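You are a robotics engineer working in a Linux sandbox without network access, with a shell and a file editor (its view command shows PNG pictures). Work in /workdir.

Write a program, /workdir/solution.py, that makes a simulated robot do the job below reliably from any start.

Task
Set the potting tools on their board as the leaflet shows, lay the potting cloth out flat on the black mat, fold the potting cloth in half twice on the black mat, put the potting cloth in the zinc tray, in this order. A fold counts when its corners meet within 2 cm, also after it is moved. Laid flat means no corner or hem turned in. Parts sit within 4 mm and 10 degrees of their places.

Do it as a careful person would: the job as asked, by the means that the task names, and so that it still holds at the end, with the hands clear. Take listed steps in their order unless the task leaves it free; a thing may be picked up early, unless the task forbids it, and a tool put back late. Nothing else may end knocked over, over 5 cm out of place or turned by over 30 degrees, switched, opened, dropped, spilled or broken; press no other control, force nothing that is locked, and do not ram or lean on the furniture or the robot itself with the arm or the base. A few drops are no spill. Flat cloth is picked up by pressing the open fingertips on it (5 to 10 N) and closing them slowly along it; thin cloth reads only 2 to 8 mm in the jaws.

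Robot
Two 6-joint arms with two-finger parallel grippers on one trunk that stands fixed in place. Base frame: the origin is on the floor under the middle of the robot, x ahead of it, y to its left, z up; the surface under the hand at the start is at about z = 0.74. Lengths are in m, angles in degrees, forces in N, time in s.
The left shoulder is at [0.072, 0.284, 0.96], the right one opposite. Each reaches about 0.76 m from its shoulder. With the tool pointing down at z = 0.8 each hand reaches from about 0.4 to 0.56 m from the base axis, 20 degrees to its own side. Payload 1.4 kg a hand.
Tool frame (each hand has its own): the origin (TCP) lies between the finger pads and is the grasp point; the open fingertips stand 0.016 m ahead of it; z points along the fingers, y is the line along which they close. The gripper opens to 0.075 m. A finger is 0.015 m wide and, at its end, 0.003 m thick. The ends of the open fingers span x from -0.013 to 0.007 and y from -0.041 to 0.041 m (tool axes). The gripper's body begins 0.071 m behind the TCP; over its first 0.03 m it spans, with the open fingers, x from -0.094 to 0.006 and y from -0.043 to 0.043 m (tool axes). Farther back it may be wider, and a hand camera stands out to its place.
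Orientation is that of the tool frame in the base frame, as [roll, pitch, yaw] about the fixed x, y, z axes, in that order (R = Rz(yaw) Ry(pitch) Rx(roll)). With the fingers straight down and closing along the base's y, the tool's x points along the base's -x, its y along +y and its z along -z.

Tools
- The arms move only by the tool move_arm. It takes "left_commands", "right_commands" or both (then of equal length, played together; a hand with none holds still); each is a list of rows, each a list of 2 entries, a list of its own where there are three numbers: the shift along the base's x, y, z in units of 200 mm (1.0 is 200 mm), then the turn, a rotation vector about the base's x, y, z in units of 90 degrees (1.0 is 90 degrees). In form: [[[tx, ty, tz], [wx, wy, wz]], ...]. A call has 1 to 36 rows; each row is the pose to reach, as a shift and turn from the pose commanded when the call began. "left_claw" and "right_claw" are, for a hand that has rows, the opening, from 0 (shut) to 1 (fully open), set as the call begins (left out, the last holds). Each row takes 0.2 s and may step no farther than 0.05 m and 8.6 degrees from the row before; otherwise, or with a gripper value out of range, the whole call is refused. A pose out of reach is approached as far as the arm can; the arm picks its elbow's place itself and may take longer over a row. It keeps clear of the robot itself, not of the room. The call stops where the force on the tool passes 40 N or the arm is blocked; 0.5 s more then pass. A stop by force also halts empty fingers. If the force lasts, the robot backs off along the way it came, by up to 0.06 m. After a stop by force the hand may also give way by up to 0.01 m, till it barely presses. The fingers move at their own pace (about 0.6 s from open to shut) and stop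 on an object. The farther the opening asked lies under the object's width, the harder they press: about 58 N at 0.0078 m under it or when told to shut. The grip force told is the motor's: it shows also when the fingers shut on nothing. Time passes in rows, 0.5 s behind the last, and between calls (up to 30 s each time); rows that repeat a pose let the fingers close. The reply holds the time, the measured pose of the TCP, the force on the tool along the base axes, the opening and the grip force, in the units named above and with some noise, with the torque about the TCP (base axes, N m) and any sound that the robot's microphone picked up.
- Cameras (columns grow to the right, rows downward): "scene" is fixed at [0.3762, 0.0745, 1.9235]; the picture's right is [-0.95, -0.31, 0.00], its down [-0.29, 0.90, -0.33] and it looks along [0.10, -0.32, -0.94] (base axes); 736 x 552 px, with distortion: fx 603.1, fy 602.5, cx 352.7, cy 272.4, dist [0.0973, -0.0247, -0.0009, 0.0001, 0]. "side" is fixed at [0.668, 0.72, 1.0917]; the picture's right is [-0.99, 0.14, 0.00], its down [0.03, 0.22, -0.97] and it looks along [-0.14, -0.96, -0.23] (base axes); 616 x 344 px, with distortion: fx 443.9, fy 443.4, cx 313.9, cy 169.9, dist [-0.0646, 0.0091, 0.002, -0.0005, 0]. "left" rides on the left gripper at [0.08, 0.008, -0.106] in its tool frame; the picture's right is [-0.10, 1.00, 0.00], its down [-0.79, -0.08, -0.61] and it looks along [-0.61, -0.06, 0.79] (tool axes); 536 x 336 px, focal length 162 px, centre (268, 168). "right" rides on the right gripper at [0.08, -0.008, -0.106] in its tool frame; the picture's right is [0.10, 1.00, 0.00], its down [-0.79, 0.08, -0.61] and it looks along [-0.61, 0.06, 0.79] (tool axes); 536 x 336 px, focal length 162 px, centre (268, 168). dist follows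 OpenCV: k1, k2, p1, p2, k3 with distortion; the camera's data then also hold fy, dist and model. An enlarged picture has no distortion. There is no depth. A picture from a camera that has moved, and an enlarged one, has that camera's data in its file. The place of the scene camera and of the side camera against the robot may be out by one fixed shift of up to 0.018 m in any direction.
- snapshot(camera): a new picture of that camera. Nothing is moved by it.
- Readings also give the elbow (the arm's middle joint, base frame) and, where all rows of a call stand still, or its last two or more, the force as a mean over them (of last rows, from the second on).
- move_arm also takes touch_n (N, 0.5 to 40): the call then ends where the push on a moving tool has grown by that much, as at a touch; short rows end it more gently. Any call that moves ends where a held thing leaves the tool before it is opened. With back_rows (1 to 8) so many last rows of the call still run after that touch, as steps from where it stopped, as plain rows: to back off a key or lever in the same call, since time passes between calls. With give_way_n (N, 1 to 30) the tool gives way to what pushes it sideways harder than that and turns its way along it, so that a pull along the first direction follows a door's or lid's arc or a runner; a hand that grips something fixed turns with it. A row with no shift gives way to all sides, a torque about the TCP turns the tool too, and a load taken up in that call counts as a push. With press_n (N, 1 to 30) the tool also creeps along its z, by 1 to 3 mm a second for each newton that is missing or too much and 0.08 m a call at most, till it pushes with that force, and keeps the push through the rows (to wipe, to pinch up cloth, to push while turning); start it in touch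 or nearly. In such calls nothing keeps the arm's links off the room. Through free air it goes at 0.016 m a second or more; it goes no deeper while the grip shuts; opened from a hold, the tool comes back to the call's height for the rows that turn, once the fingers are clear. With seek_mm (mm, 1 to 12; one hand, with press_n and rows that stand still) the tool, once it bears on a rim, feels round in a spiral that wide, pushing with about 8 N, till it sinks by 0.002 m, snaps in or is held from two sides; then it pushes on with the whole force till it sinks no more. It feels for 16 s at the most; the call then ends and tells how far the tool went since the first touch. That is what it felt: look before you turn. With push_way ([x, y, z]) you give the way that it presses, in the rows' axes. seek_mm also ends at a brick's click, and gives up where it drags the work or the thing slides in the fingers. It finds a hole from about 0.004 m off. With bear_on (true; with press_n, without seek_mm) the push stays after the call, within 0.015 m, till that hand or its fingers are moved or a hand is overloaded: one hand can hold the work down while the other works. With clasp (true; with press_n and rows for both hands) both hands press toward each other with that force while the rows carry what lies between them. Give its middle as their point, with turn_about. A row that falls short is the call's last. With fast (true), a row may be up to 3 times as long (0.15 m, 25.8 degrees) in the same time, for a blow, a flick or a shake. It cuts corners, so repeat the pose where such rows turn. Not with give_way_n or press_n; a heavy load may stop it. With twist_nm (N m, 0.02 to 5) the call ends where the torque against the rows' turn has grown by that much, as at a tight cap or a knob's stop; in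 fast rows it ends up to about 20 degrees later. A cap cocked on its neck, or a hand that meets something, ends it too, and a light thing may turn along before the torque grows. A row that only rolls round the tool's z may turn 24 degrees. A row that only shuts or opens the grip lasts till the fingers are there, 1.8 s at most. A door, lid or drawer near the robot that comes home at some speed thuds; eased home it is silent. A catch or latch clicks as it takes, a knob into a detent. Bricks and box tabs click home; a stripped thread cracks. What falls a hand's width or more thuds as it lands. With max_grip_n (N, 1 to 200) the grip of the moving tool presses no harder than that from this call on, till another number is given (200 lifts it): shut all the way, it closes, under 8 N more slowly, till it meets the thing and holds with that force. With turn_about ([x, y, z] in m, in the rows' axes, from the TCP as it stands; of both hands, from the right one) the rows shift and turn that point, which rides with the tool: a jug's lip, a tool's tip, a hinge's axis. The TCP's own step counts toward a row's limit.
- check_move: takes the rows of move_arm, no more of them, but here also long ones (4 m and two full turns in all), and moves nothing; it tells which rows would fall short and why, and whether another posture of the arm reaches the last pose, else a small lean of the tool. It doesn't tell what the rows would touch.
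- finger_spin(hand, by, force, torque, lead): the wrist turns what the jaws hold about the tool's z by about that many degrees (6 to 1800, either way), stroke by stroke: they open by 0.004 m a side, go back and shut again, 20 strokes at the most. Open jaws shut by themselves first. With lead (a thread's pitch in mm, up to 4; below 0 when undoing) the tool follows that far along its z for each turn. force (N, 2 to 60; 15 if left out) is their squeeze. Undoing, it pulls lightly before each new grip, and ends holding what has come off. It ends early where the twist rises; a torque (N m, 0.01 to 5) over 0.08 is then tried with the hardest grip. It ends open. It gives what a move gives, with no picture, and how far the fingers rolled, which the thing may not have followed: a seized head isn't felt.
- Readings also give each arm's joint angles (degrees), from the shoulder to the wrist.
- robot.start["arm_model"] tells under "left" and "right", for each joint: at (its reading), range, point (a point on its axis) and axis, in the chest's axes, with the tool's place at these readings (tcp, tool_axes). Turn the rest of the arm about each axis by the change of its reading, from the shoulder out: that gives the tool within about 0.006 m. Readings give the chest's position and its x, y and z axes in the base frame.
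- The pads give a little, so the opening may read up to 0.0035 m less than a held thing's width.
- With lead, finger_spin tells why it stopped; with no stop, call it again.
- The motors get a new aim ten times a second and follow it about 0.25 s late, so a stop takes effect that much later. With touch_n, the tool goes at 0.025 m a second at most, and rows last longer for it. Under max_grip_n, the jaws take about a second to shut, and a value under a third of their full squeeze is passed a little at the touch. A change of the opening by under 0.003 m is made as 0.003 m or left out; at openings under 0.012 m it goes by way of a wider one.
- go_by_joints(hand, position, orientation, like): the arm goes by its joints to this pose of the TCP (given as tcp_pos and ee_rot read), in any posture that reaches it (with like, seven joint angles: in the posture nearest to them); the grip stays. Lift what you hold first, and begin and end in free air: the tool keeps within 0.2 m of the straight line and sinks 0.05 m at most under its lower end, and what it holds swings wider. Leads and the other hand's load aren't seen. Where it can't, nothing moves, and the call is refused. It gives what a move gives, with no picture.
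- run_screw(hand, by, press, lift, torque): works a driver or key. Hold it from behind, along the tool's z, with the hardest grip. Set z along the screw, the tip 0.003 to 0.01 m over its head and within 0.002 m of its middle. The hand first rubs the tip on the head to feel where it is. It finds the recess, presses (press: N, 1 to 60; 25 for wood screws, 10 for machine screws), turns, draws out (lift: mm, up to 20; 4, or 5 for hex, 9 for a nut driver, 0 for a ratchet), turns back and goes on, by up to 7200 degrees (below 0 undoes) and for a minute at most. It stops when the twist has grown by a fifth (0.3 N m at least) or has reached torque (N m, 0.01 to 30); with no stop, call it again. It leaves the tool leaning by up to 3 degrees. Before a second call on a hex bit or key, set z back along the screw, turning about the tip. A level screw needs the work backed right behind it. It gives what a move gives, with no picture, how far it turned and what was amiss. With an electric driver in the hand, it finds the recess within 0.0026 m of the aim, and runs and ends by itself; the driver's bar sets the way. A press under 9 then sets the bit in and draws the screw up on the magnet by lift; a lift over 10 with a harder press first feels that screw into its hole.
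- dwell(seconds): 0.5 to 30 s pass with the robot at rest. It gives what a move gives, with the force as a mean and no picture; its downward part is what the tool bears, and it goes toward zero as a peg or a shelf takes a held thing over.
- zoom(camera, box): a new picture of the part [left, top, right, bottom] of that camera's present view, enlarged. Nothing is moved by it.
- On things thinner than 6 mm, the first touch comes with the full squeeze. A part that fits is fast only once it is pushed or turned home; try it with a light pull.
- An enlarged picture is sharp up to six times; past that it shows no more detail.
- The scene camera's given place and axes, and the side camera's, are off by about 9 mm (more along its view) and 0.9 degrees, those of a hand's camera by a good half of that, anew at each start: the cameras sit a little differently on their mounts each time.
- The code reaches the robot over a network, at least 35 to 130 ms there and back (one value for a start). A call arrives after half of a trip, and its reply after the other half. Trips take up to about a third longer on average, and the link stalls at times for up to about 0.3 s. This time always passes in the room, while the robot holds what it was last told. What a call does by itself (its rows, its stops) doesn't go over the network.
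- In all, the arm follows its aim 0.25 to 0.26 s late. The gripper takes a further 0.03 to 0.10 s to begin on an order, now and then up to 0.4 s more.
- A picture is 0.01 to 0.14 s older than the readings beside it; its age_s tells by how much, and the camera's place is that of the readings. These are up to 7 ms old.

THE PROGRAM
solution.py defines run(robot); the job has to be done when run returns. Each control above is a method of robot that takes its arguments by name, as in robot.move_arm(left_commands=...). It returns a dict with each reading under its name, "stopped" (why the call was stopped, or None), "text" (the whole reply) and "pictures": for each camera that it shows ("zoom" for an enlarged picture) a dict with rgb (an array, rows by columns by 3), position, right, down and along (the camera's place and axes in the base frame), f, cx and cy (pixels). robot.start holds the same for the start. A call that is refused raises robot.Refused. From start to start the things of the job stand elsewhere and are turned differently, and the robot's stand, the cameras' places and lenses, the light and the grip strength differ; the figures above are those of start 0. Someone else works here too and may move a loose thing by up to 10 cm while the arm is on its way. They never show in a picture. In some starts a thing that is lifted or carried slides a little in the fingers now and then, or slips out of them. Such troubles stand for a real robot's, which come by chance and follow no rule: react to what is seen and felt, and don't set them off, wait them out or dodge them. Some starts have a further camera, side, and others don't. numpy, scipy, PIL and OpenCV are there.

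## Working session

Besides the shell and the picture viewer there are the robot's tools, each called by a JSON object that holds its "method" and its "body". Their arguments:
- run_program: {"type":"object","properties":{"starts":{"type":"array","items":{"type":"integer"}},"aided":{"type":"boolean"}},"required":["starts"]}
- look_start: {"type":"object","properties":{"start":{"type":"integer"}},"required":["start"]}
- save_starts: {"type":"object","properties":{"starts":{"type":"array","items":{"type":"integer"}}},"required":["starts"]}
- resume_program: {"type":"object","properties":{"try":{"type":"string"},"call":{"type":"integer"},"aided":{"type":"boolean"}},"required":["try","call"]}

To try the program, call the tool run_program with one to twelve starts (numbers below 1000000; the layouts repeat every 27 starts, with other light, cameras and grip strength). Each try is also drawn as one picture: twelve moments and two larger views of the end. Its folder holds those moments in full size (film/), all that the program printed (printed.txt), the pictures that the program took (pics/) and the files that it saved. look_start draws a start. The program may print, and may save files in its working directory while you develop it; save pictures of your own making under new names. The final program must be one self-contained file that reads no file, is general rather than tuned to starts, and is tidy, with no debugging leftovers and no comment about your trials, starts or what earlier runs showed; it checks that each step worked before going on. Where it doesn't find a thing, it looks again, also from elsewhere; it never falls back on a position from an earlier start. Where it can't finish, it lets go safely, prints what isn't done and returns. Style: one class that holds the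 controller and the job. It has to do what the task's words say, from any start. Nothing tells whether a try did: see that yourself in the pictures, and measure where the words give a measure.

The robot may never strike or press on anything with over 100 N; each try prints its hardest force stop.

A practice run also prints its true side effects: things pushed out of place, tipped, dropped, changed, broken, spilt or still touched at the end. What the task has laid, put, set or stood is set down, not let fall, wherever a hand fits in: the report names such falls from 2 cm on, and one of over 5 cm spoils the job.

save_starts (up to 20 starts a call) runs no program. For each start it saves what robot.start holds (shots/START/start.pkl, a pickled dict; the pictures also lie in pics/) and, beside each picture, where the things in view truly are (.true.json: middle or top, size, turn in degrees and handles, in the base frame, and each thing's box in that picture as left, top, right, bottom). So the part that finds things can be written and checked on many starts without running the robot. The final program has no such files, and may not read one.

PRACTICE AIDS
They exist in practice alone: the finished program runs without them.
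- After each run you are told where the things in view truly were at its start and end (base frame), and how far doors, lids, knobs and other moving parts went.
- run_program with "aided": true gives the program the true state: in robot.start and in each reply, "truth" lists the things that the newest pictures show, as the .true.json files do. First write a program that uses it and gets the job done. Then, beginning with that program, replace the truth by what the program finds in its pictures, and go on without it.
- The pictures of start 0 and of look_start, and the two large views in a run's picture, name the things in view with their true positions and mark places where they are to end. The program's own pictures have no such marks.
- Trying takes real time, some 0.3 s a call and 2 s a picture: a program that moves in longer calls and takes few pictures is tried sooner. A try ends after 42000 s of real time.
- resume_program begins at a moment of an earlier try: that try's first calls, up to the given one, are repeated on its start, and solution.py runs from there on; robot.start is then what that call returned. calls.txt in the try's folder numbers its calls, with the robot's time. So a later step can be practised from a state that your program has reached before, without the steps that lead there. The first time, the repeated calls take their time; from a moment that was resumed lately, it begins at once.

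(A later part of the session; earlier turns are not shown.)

View /workdir/tmp/a.png

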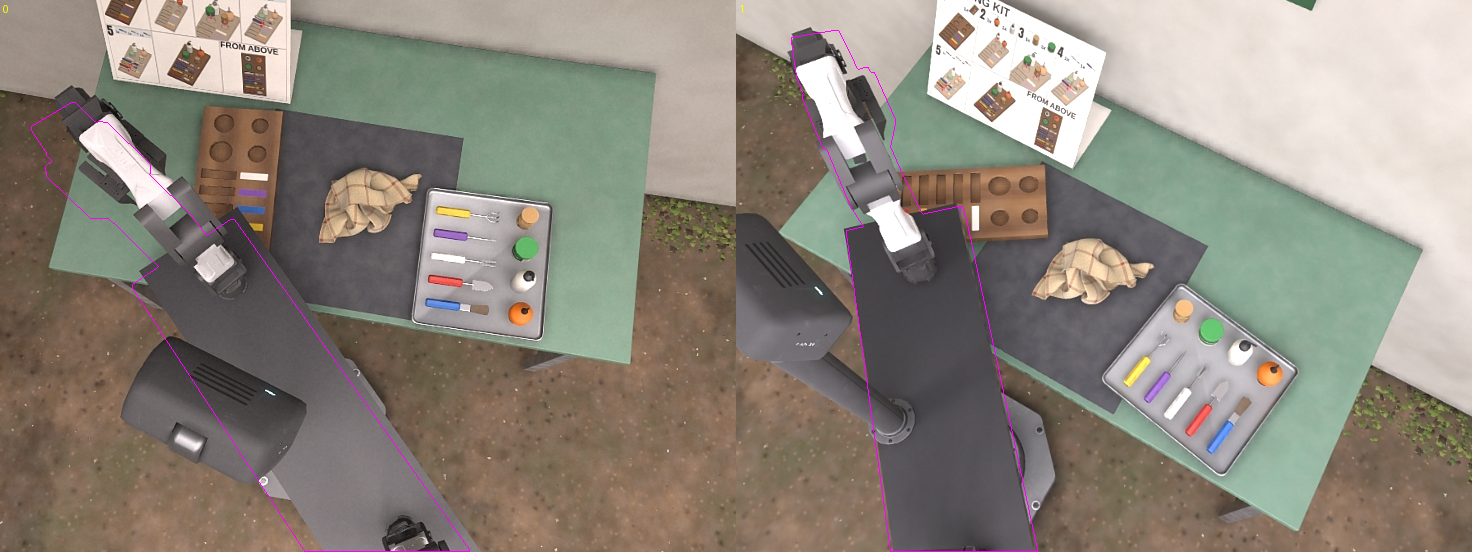

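View /workdir/tmp/b.png

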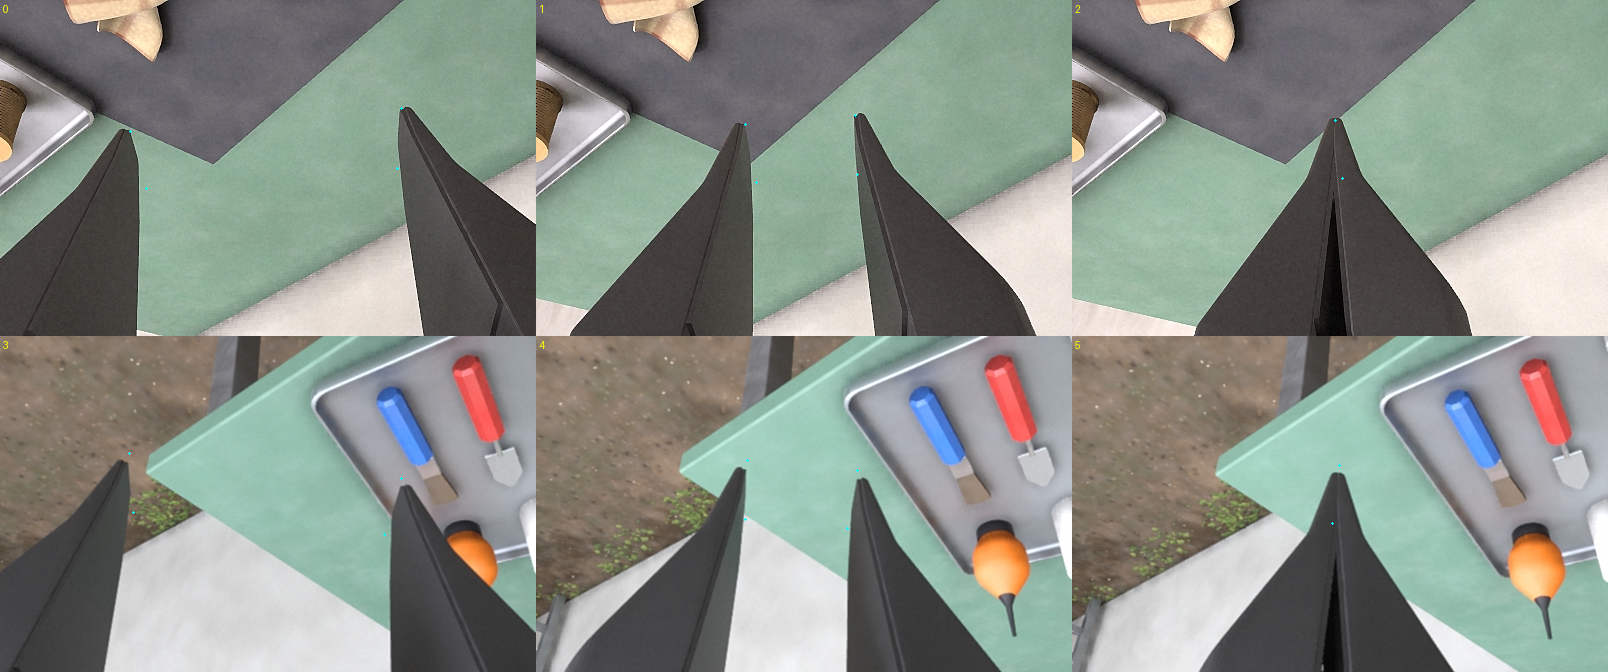

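```bash
cd /workdir; cat > exp/geo.py <<'E'
def box_round(cam,P,margin=8):
    u=project(cam,P);lo=u.min(0)-margin;hi=u.max(0)+margin;h,w=cam.rgb.shape[:2]
    return [max(0,lo[0]),max(0,lo[1]),min(w,hi[0]),min(h,hi[1])]
def run(robot):
    j=PottingJob(robot); D={}
    j.park(); f=j.survey(); m=j.calibrate(); log('miss',m)
    for h in HANDS:
        e=j.errors[h]; log(h,np.degrees(e[:16]),e[16:19]*1e3,np.degrees(e[19:22]),e[22:]*1e3,'band',np.degrees(j.band[h]))
    log('mat',j.mat[:3,3],np.degrees(heading(j.mat[:,0])),'board',j.board[:3,3],np.degrees(heading(j.board[:,0])),'tray',j.tray[:3,3])
    D['sight']=[(s.hand,slim(s.cam),s.from_mat) for s in j.sightings]
    sc=j.picture('scene');D['scene']=slim(sc); D['state']={k:getattr(j,k) for k in ('errors','band','gains','scene_pose','mat','board','tray')}
    D['tray']=slim(j.picture('scene',box_round(sc,apply(j.tray,box_corners([0,0,.04],[.16,.145,.04])))))
    D['hull']=[];D['items']=[]
    h='right'
    for roll,g in ((0,.075),(90,.075),(-90,.075),(0,0),(0,.03)):
        T=pose(hand_axes(0.3,np.radians(88))@turn([0,0,np.radians(roll)]),[.66,-.15,.97])
        q,sl=j.angles_for(h,T);log('slack',sl)
        j.play({h:j.swing(h,q)},{h:g},still=2,free=True)
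        T=j.where(h)
        D['hull'].append((T,j.gap(h),slim(j.picture('scene',box_round(sc,apply(T,box_corners([0,0,-.09],[.11,.11,.11])))))))
    j.set_jaws(h,.075)
    tr=things(robot.start)
    for name in ('air blower','squeeze bottle','sealed powder tub','twine spool','red mini spade','white mini fork','yellow mini rake'):
        c=np.array(tr[name]['centre']);
        for yaw,d in ((.0,.2),(.9,.19)):
            T=pose(hand_axes(yaw+heading(c-SHOULDER[h]),.25),[0,0,0]);cam=T@MOUNT[h]
            p=c-np.r_[direction(yaw+heading(c-SHOULDER[h])),0]*(.11 if 'mini' not in name else -.03);p[2]=.895 if 'mini' not in name else .885
            T[:3,3]=p;q,sl=j.angles_for(h,T)
            if sl<0.05: log('skip',name,yaw);continue
            j.play({h:j.swing(h,q)},still=2,free=True)
            cam=j.picture(h);z=j.picture(h,box_round(cam,box_corners(c,[.035,.035,.065] if 'mini' not in name else [.07,.07,.01])))
            D['items'].append((name,slim(cam),slim(z)))
    pickle.dump(D,open('log.pkl','wb'))
E
./mk.sh geo
```

```text
(no output)
```

{"method": "run_program", "body": {"starts": [28], "aided": true}}

```text
start 28: the program ran to its end; ended at 144 s after 95 calls; force stops 0; side effects: none; picture: runs/009_start28/film.png
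truly, at the start (base frame, m): tool board middle [0.442, 0.427, 0.751], turned -147.0 degrees; red mini spade middle [0.462, -0.362, 0.753], turned -13.0 degrees; yellow mini rake middle [0.497, -0.204, 0.754], turned -13.0 degrees; blue mini brush middle [0.448, -0.414, 0.753], turned -13.0 degrees; purple mini dibber middle [0.484, -0.256, 0.753], turned -13.0 degrees; white mini fork middle [0.474, -0.309, 0.753], turned -13.0 degrees; squeeze bottle middle [0.593, -0.374, 0.807], turned -103.0 degrees; air blower middle [0.576, -0.446, 0.8], turned -103.0 degrees; sealed powder tub middle [0.609, -0.302, 0.767], turned -103.0 degrees; twine spool middle [0.625, -0.23, 0.769], turned -103.0 degrees; potting cloth middle [0.44, 0.089, 0.764], its own corners [[0.339, 0.162, 0.743], [0.428, 0.092, 0.743], [0.546, 0.012, 0.743], [0.366, 0.131, 0.77]], 20% lying open; black mat top [0.436, 0.1, 0.742], turned -90.0 degrees; kit tray top [0.518, -0.319, 0.744], turned -103.0 degrees; zinc tray middle [0.518, -0.319, 0.748], turned -103.0 degrees
truly, at the end (base frame, m): tool board middle [0.442, 0.427, 0.751], turned -147.0 degrees; red mini spade middle [0.462, -0.362, 0.753], turned -13.0 degrees; yellow mini rake middle [0.497, -0.204, 0.754], turned -13.0 degrees; blue mini brush middle [0.448, -0.414, 0.753], turned -13.0 degrees; purple mini dibber middle [0.484, -0.256, 0.753], turned -13.0 degrees; white mini fork middle [0.474, -0.309, 0.753], turned -13.0 degrees; squeeze bottle middle [0.593, -0.374, 0.807], turned -103.0 degrees; air blower middle [0.576, -0.446, 0.8], turned -103.0 degrees; sealed powder tub middle [0.609, -0.302, 0.767], turned -103.0 degrees; twine spool middle [0.625, -0.23, 0.769], turned -103.0 degrees; potting cloth middle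 [0.44, 0.089, 0.764], its own corners [[0.339, 0.162, 0.743], [0.428, 0.092, 0.743], [0.546, 0.012, 0.743], [0.366, 0.131, 0.77]], 20% lying open; kit tray top [0.518, -0.319, 0.744], turned -103.0 degrees; zinc tray middle [0.518, -0.319, 0.748], turned -103.0 degrees
```

```bash
cd /workdir; cat runs/009*/dev.txt; cat > t10.py <<'E'
from dev import *
D=pickle.load(open(last()[0]+'/log.pkl','rb'));ims=[]
for k,(T,g,z) in enumerate(D['hull'][:4]):
    c=NS(**z);res=.0005
    if k in(1,2): F=T@pose(np.array([[1,0,0],[0,0,-1],[0,1,0.]]));rng=(-.12,.12)   # x right, z up
    else: F=T@pose(np.array([[0,0,1],[1,0,0],[0,1,0.]]),[-.02,0,0]);rng=(-.12,.12)
    im=ortho(c,F,*rng,-.22,.03,res);im=(255*(im/255.)**.6).astype(np.uint8)
    for x in np.arange(-.12,.121,.02):
        for y in np.arange(-.22,.03,.02): cv2.circle(im,(int((x+.12)/res),int((.03-y)/res)),2 if abs(x)<.001 or abs(y)<.001 else 1,(255,255,0),-1)
    ims.append(im);print(apply(inverse(T),c.T[:3,3]))
montage(ims,'tmp/a.png',4)
montage([z['rgb'] for n,c,z in D['items']],'tmp/b.png',4,.85)
E
python3 t10.py
```

```text
miss [1.699 1.061 1.253 1.404 1.512 1.637 1.745 1.562 1.596 1.93  1.317 1.46  0.968 1.853 1.242 0.915 0.586 2.226]
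left [ 0.058 -0.058  0.978 -0.611  2.508 -0.366  0.006 -0.052 -0.003 -0.101 -0.117  0.055  1.761  0.323  0.833 -0.512] [-4.28  -3.305  3.143] [-0.058  0.067 -0.174] [-0.165  4.268 -1.879] band [0.081 1.166 0.692 0.559 0.782 0.733]
right [ 0.466  0.611  0.41   0.891  1.633 -3.471 -0.021 -0.099 -0.029 -0.076  0.041 -0.182  0.498  0.891  1.412 -2.193] [3.845 5.077 3.835] [ 0.149 -0.456 -0.372] [-4.895  1.586 -1.482] band [0.119 1.233 0.702 0.699 0.828 0.517]
mat [0.431 0.102 0.742] 0.5958895476102556 board [0.434 0.43  0.761] -146.12763920045612 tray [ 0.519 -0.316  0.745]
slack 0.652551399120963
slack 0.4344961605137203
slack 0.5092133930425424
slack 0.652551399120963
slack 0.652551399120963
[-0.9485  0.2934 -0.5244]
[ 0.283   0.9466 -0.5405]
[-0.2956 -0.951  -0.5352]
[-0.9591  0.2852 -0.5219]
```

View /workdir/tmp/a.png

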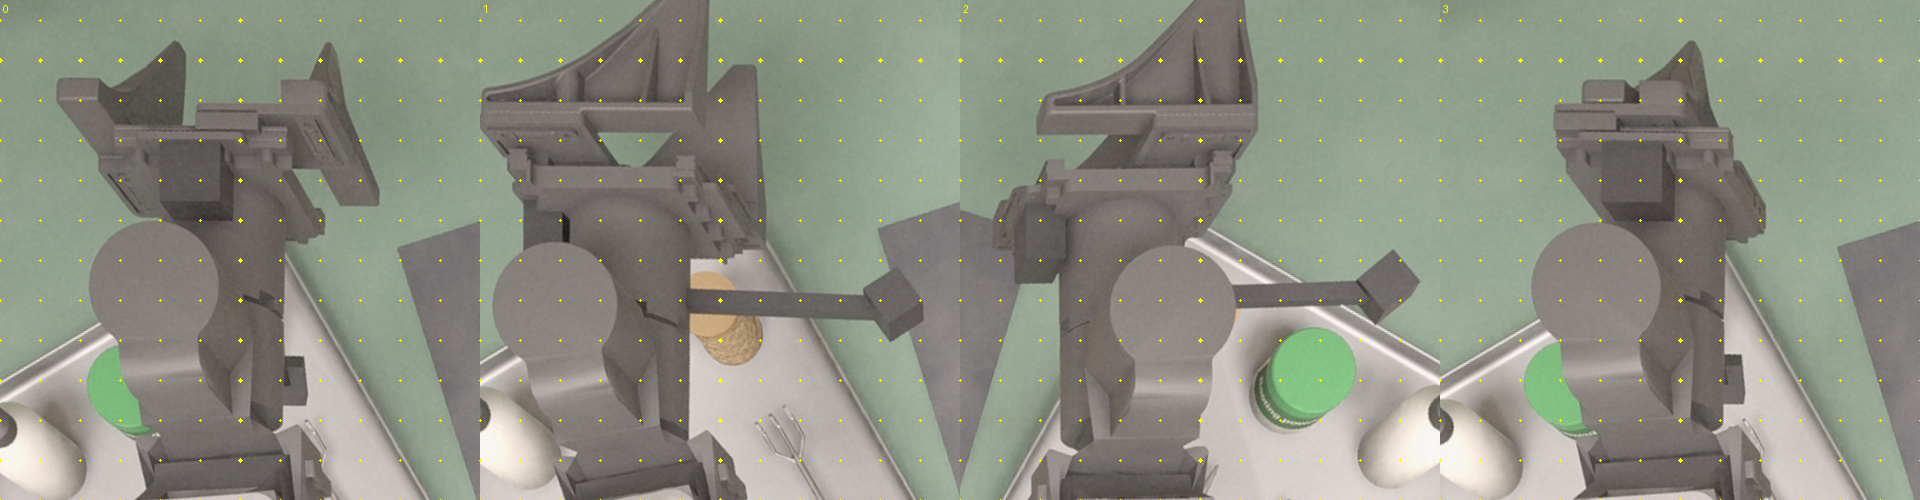

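View /workdir/tmp/b.png

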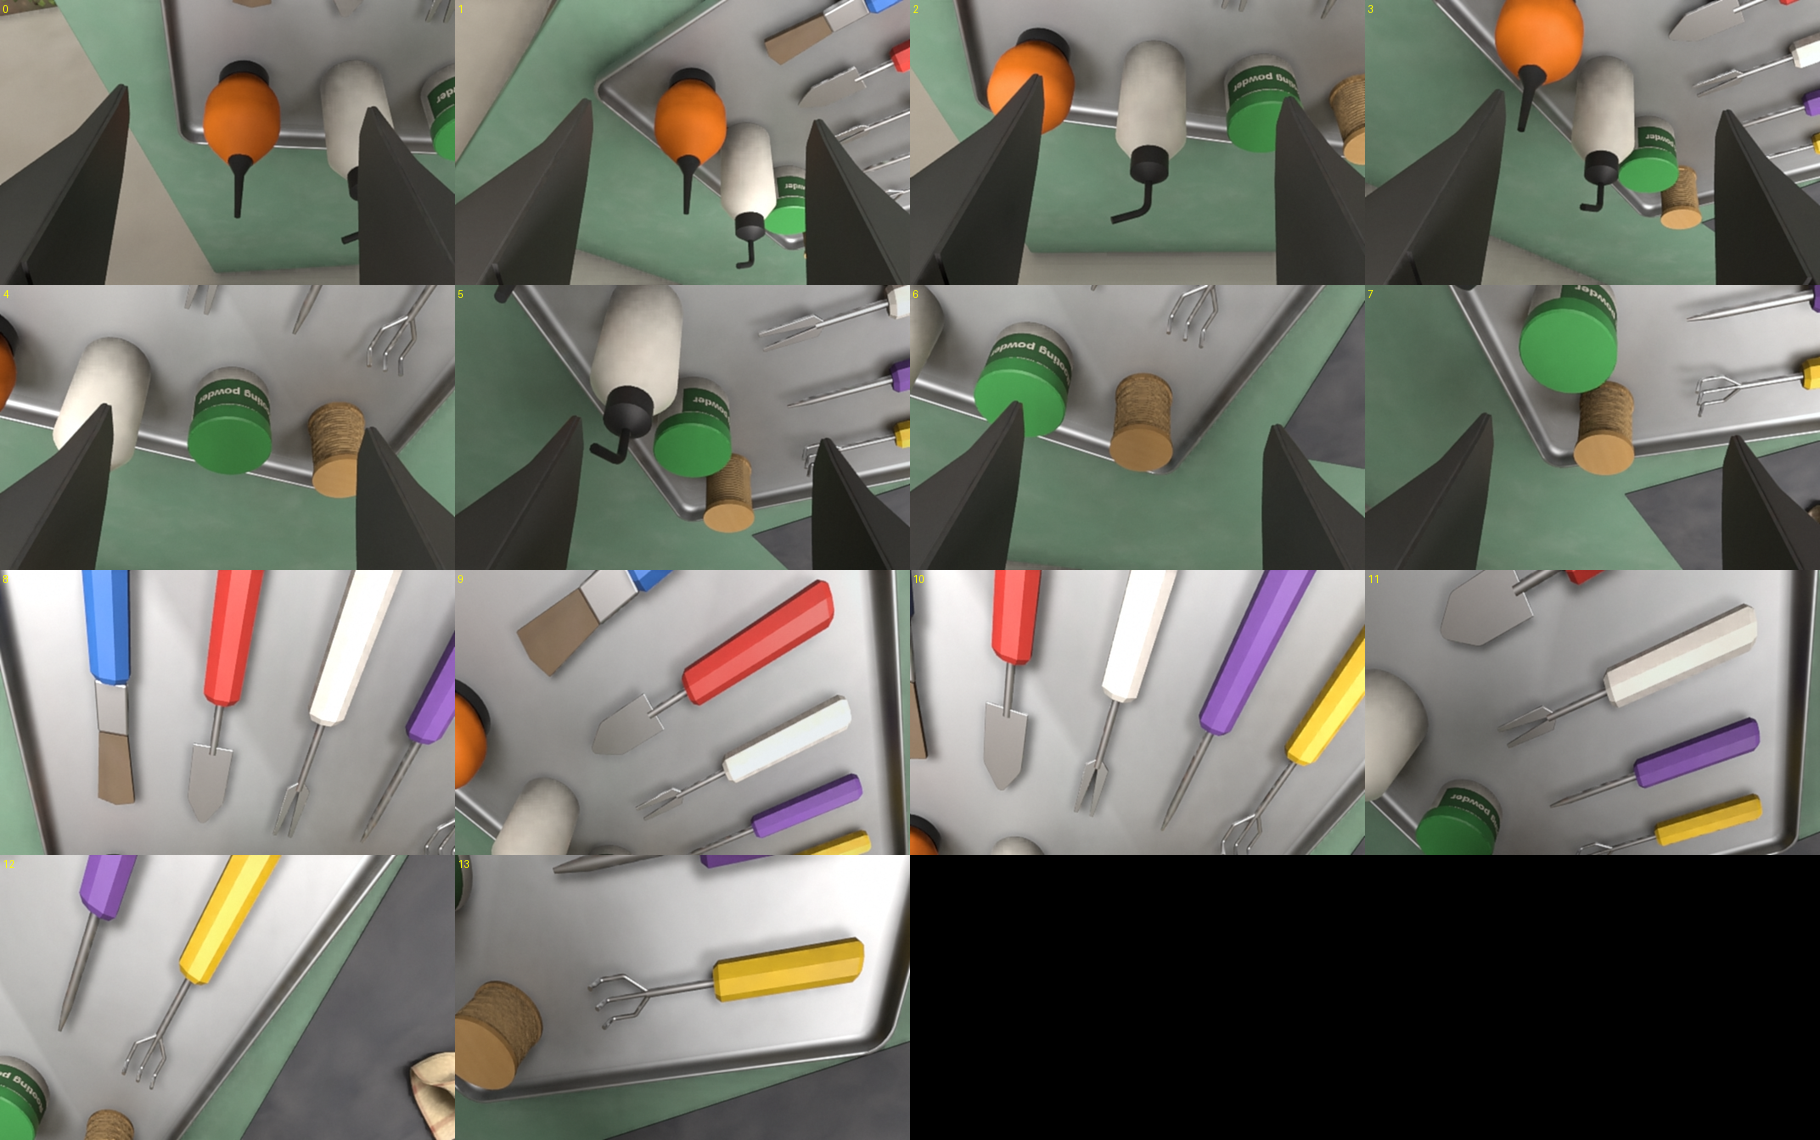

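```bash
cd /workdir && ls -la . src exp && cat mk.sh dev.py exp/devhead.py && wc -l src/*
```

```text
.:
total 140
drwxr-xr-x  9 agent agent  4096 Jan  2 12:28 .
drwxr-xr-x 22 root  root   4096 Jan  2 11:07 ..
-rw-r--r--  1 agent agent  1227 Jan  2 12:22 dev.py
drwxr-xr-x  2 agent agent  4096 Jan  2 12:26 exp
-rw-r--r--  1 agent agent   701 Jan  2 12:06 kin0.py
-rwxr-xr-x  1 agent agent   106 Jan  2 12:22 mk.sh
drwxr-xr-x  2 agent agent  4096 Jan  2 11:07 pics
drwxr-xr-x 12 agent agent  4096 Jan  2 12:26 runs
drwxr-xr-x 42 agent agent  4096 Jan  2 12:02 shots
-rw-r--r--  1 agent agent 40073 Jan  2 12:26 solution.py
drwxr-xr-x  2 agent agent  4096 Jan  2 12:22 src
drwxr-xr-x  3 agent agent  4096 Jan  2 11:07 start0
-rw-r--r--  1 agent agent   865 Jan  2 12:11 t1.py
-rw-r--r--  1 agent agent   726 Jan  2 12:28 t10.py
-rw-r--r--  1 agent agent  2794 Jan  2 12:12 t2.py
-rw-r--r--  1 agent agent  1920 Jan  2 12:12 t3.py
-rw-r--r--  1 agent agent  1116 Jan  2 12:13 t4.py
-rw-r--r--  1 agent agent  1268 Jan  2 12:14 t5.py
-rw-r--r--  1 agent agent   796 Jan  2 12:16 t6.py
-rw-r--r--  1 agent agent  1353 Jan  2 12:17 t7.py
-rw-r--r--  1 agent agent   445 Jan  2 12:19 t8.py
-rw-r--r--  1 agent agent  1747 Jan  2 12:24 t9.py
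drwxr-xr-x  2 agent agent  4096 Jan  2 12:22 tmp
-rw-r--r--  1 agent agent   700 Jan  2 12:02 tools_m.py
-rw-r--r--  1 agent agent   326 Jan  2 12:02 tr.py

exp:
total 32
drwxr-xr-x 2 agent agent 4096 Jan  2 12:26 .
drwxr-xr-x 9 agent agent 4096 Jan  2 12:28 ..
-rw-r--r-- 1 agent agent 1914 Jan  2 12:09 base.py
-rw-r--r-- 1 agent agent 1733 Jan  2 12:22 cal2.py
-rw-r--r-- 1 agent agent  727 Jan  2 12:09 calib.py
-rw-r--r-- 1 agent agent  325 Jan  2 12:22 devhead.py
-rw-r--r-- 1 agent agent  777 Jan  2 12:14 fric.py
-rw-r--r-- 1 agent agent 2207 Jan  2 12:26 geo.py

src:
total 52
drwxr-xr-x 2 agent agent  4096 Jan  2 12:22 .
drwxr-xr-x 9 agent agent  4096 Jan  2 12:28 ..
-rw-r--r-- 1 agent agent  6885 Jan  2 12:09 a_geom.py
-rw-r--r-- 1 agent agent 12436 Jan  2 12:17 b_vision.py
-rw-r--r-- 1 agent agent  3011 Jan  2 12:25 c_body.py
-rw-r--r-- 1 agent agent 15209 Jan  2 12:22 g_arms.py
#!/bin/bash
cat /workdir/src/[a-y]_*.py /workdir/exp/devhead.py /workdir/exp/$1.py > /workdir/solution.py
import json,glob,sys,os,pickle
from PIL import Image
_src=''.join(open(f).read() for f in sorted(glob.glob('/workdir/src/[a-y]_*.py')));open('/workdir/tmp/_all.py','w').write(_src);exec(compile(_src,'/workdir/tmp/_all.py','exec'))
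from tr import *
from tools_m import montage
np.set_printoptions(precision=4,suppress=True,linewidth=160)
def load(png):
    d=json.load(open(png[:-4]+'.json')); d['rgb']=np.array(Image.open(png).convert('RGB')); return camera_of(d)
def save(name,im): Image.fromarray(np.asarray(im).astype(np.uint8)).save(name)
def ortho(cam,T,x0,x1,y0,y1,res):
    xs=np.arange(x0,x1,res)+res/2; ys=np.arange(y1,y0,-res)-res/2
    X,Y=np.meshgrid(xs,ys); return sample(cam.rgb,project(cam,apply(T,np.stack([X,Y,0*X],-1))))

def last(n=1):
    d=sorted(glob.glob('/workdir/runs/*'));k=sorted(set(os.path.basename(x)[:3] for x in d))[-n]
    return [x for x in d if os.path.basename(x).startswith(k)]
def cam_from(d,gain=None):
    c=NS(**d);develop(c,colour_gain(c.rgb) if gain is None else gain)
    return cover(c,d['covered']) if 'covered' in d else c
def dots(im,px,col=(0,255,255),r=0):
    for u in np.reshape(px,(-1,2)): cv2.circle(im,tuple(np.clip(np.round(u),-9999,9999).astype(int).tolist()),r,col,-1)


import pickle, time
np.set_printoptions(precision=3, suppress=True, linewidth=200)
LOG = open('dev.txt', 'w')
def log(*a):
    print(*a, file=LOG); LOG.flush()
def slim(cam):
    return {k: v for k, v in vars(cam).items() if k not in ('image', 'tones', 'maps')}
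def things(r):
    return {t['name']: t for t in r['truth']}
  200 src/a_geom.py
  244 src/b_vision.py
   70 src/c_body.py
  280 src/g_arms.py
  794 total
```

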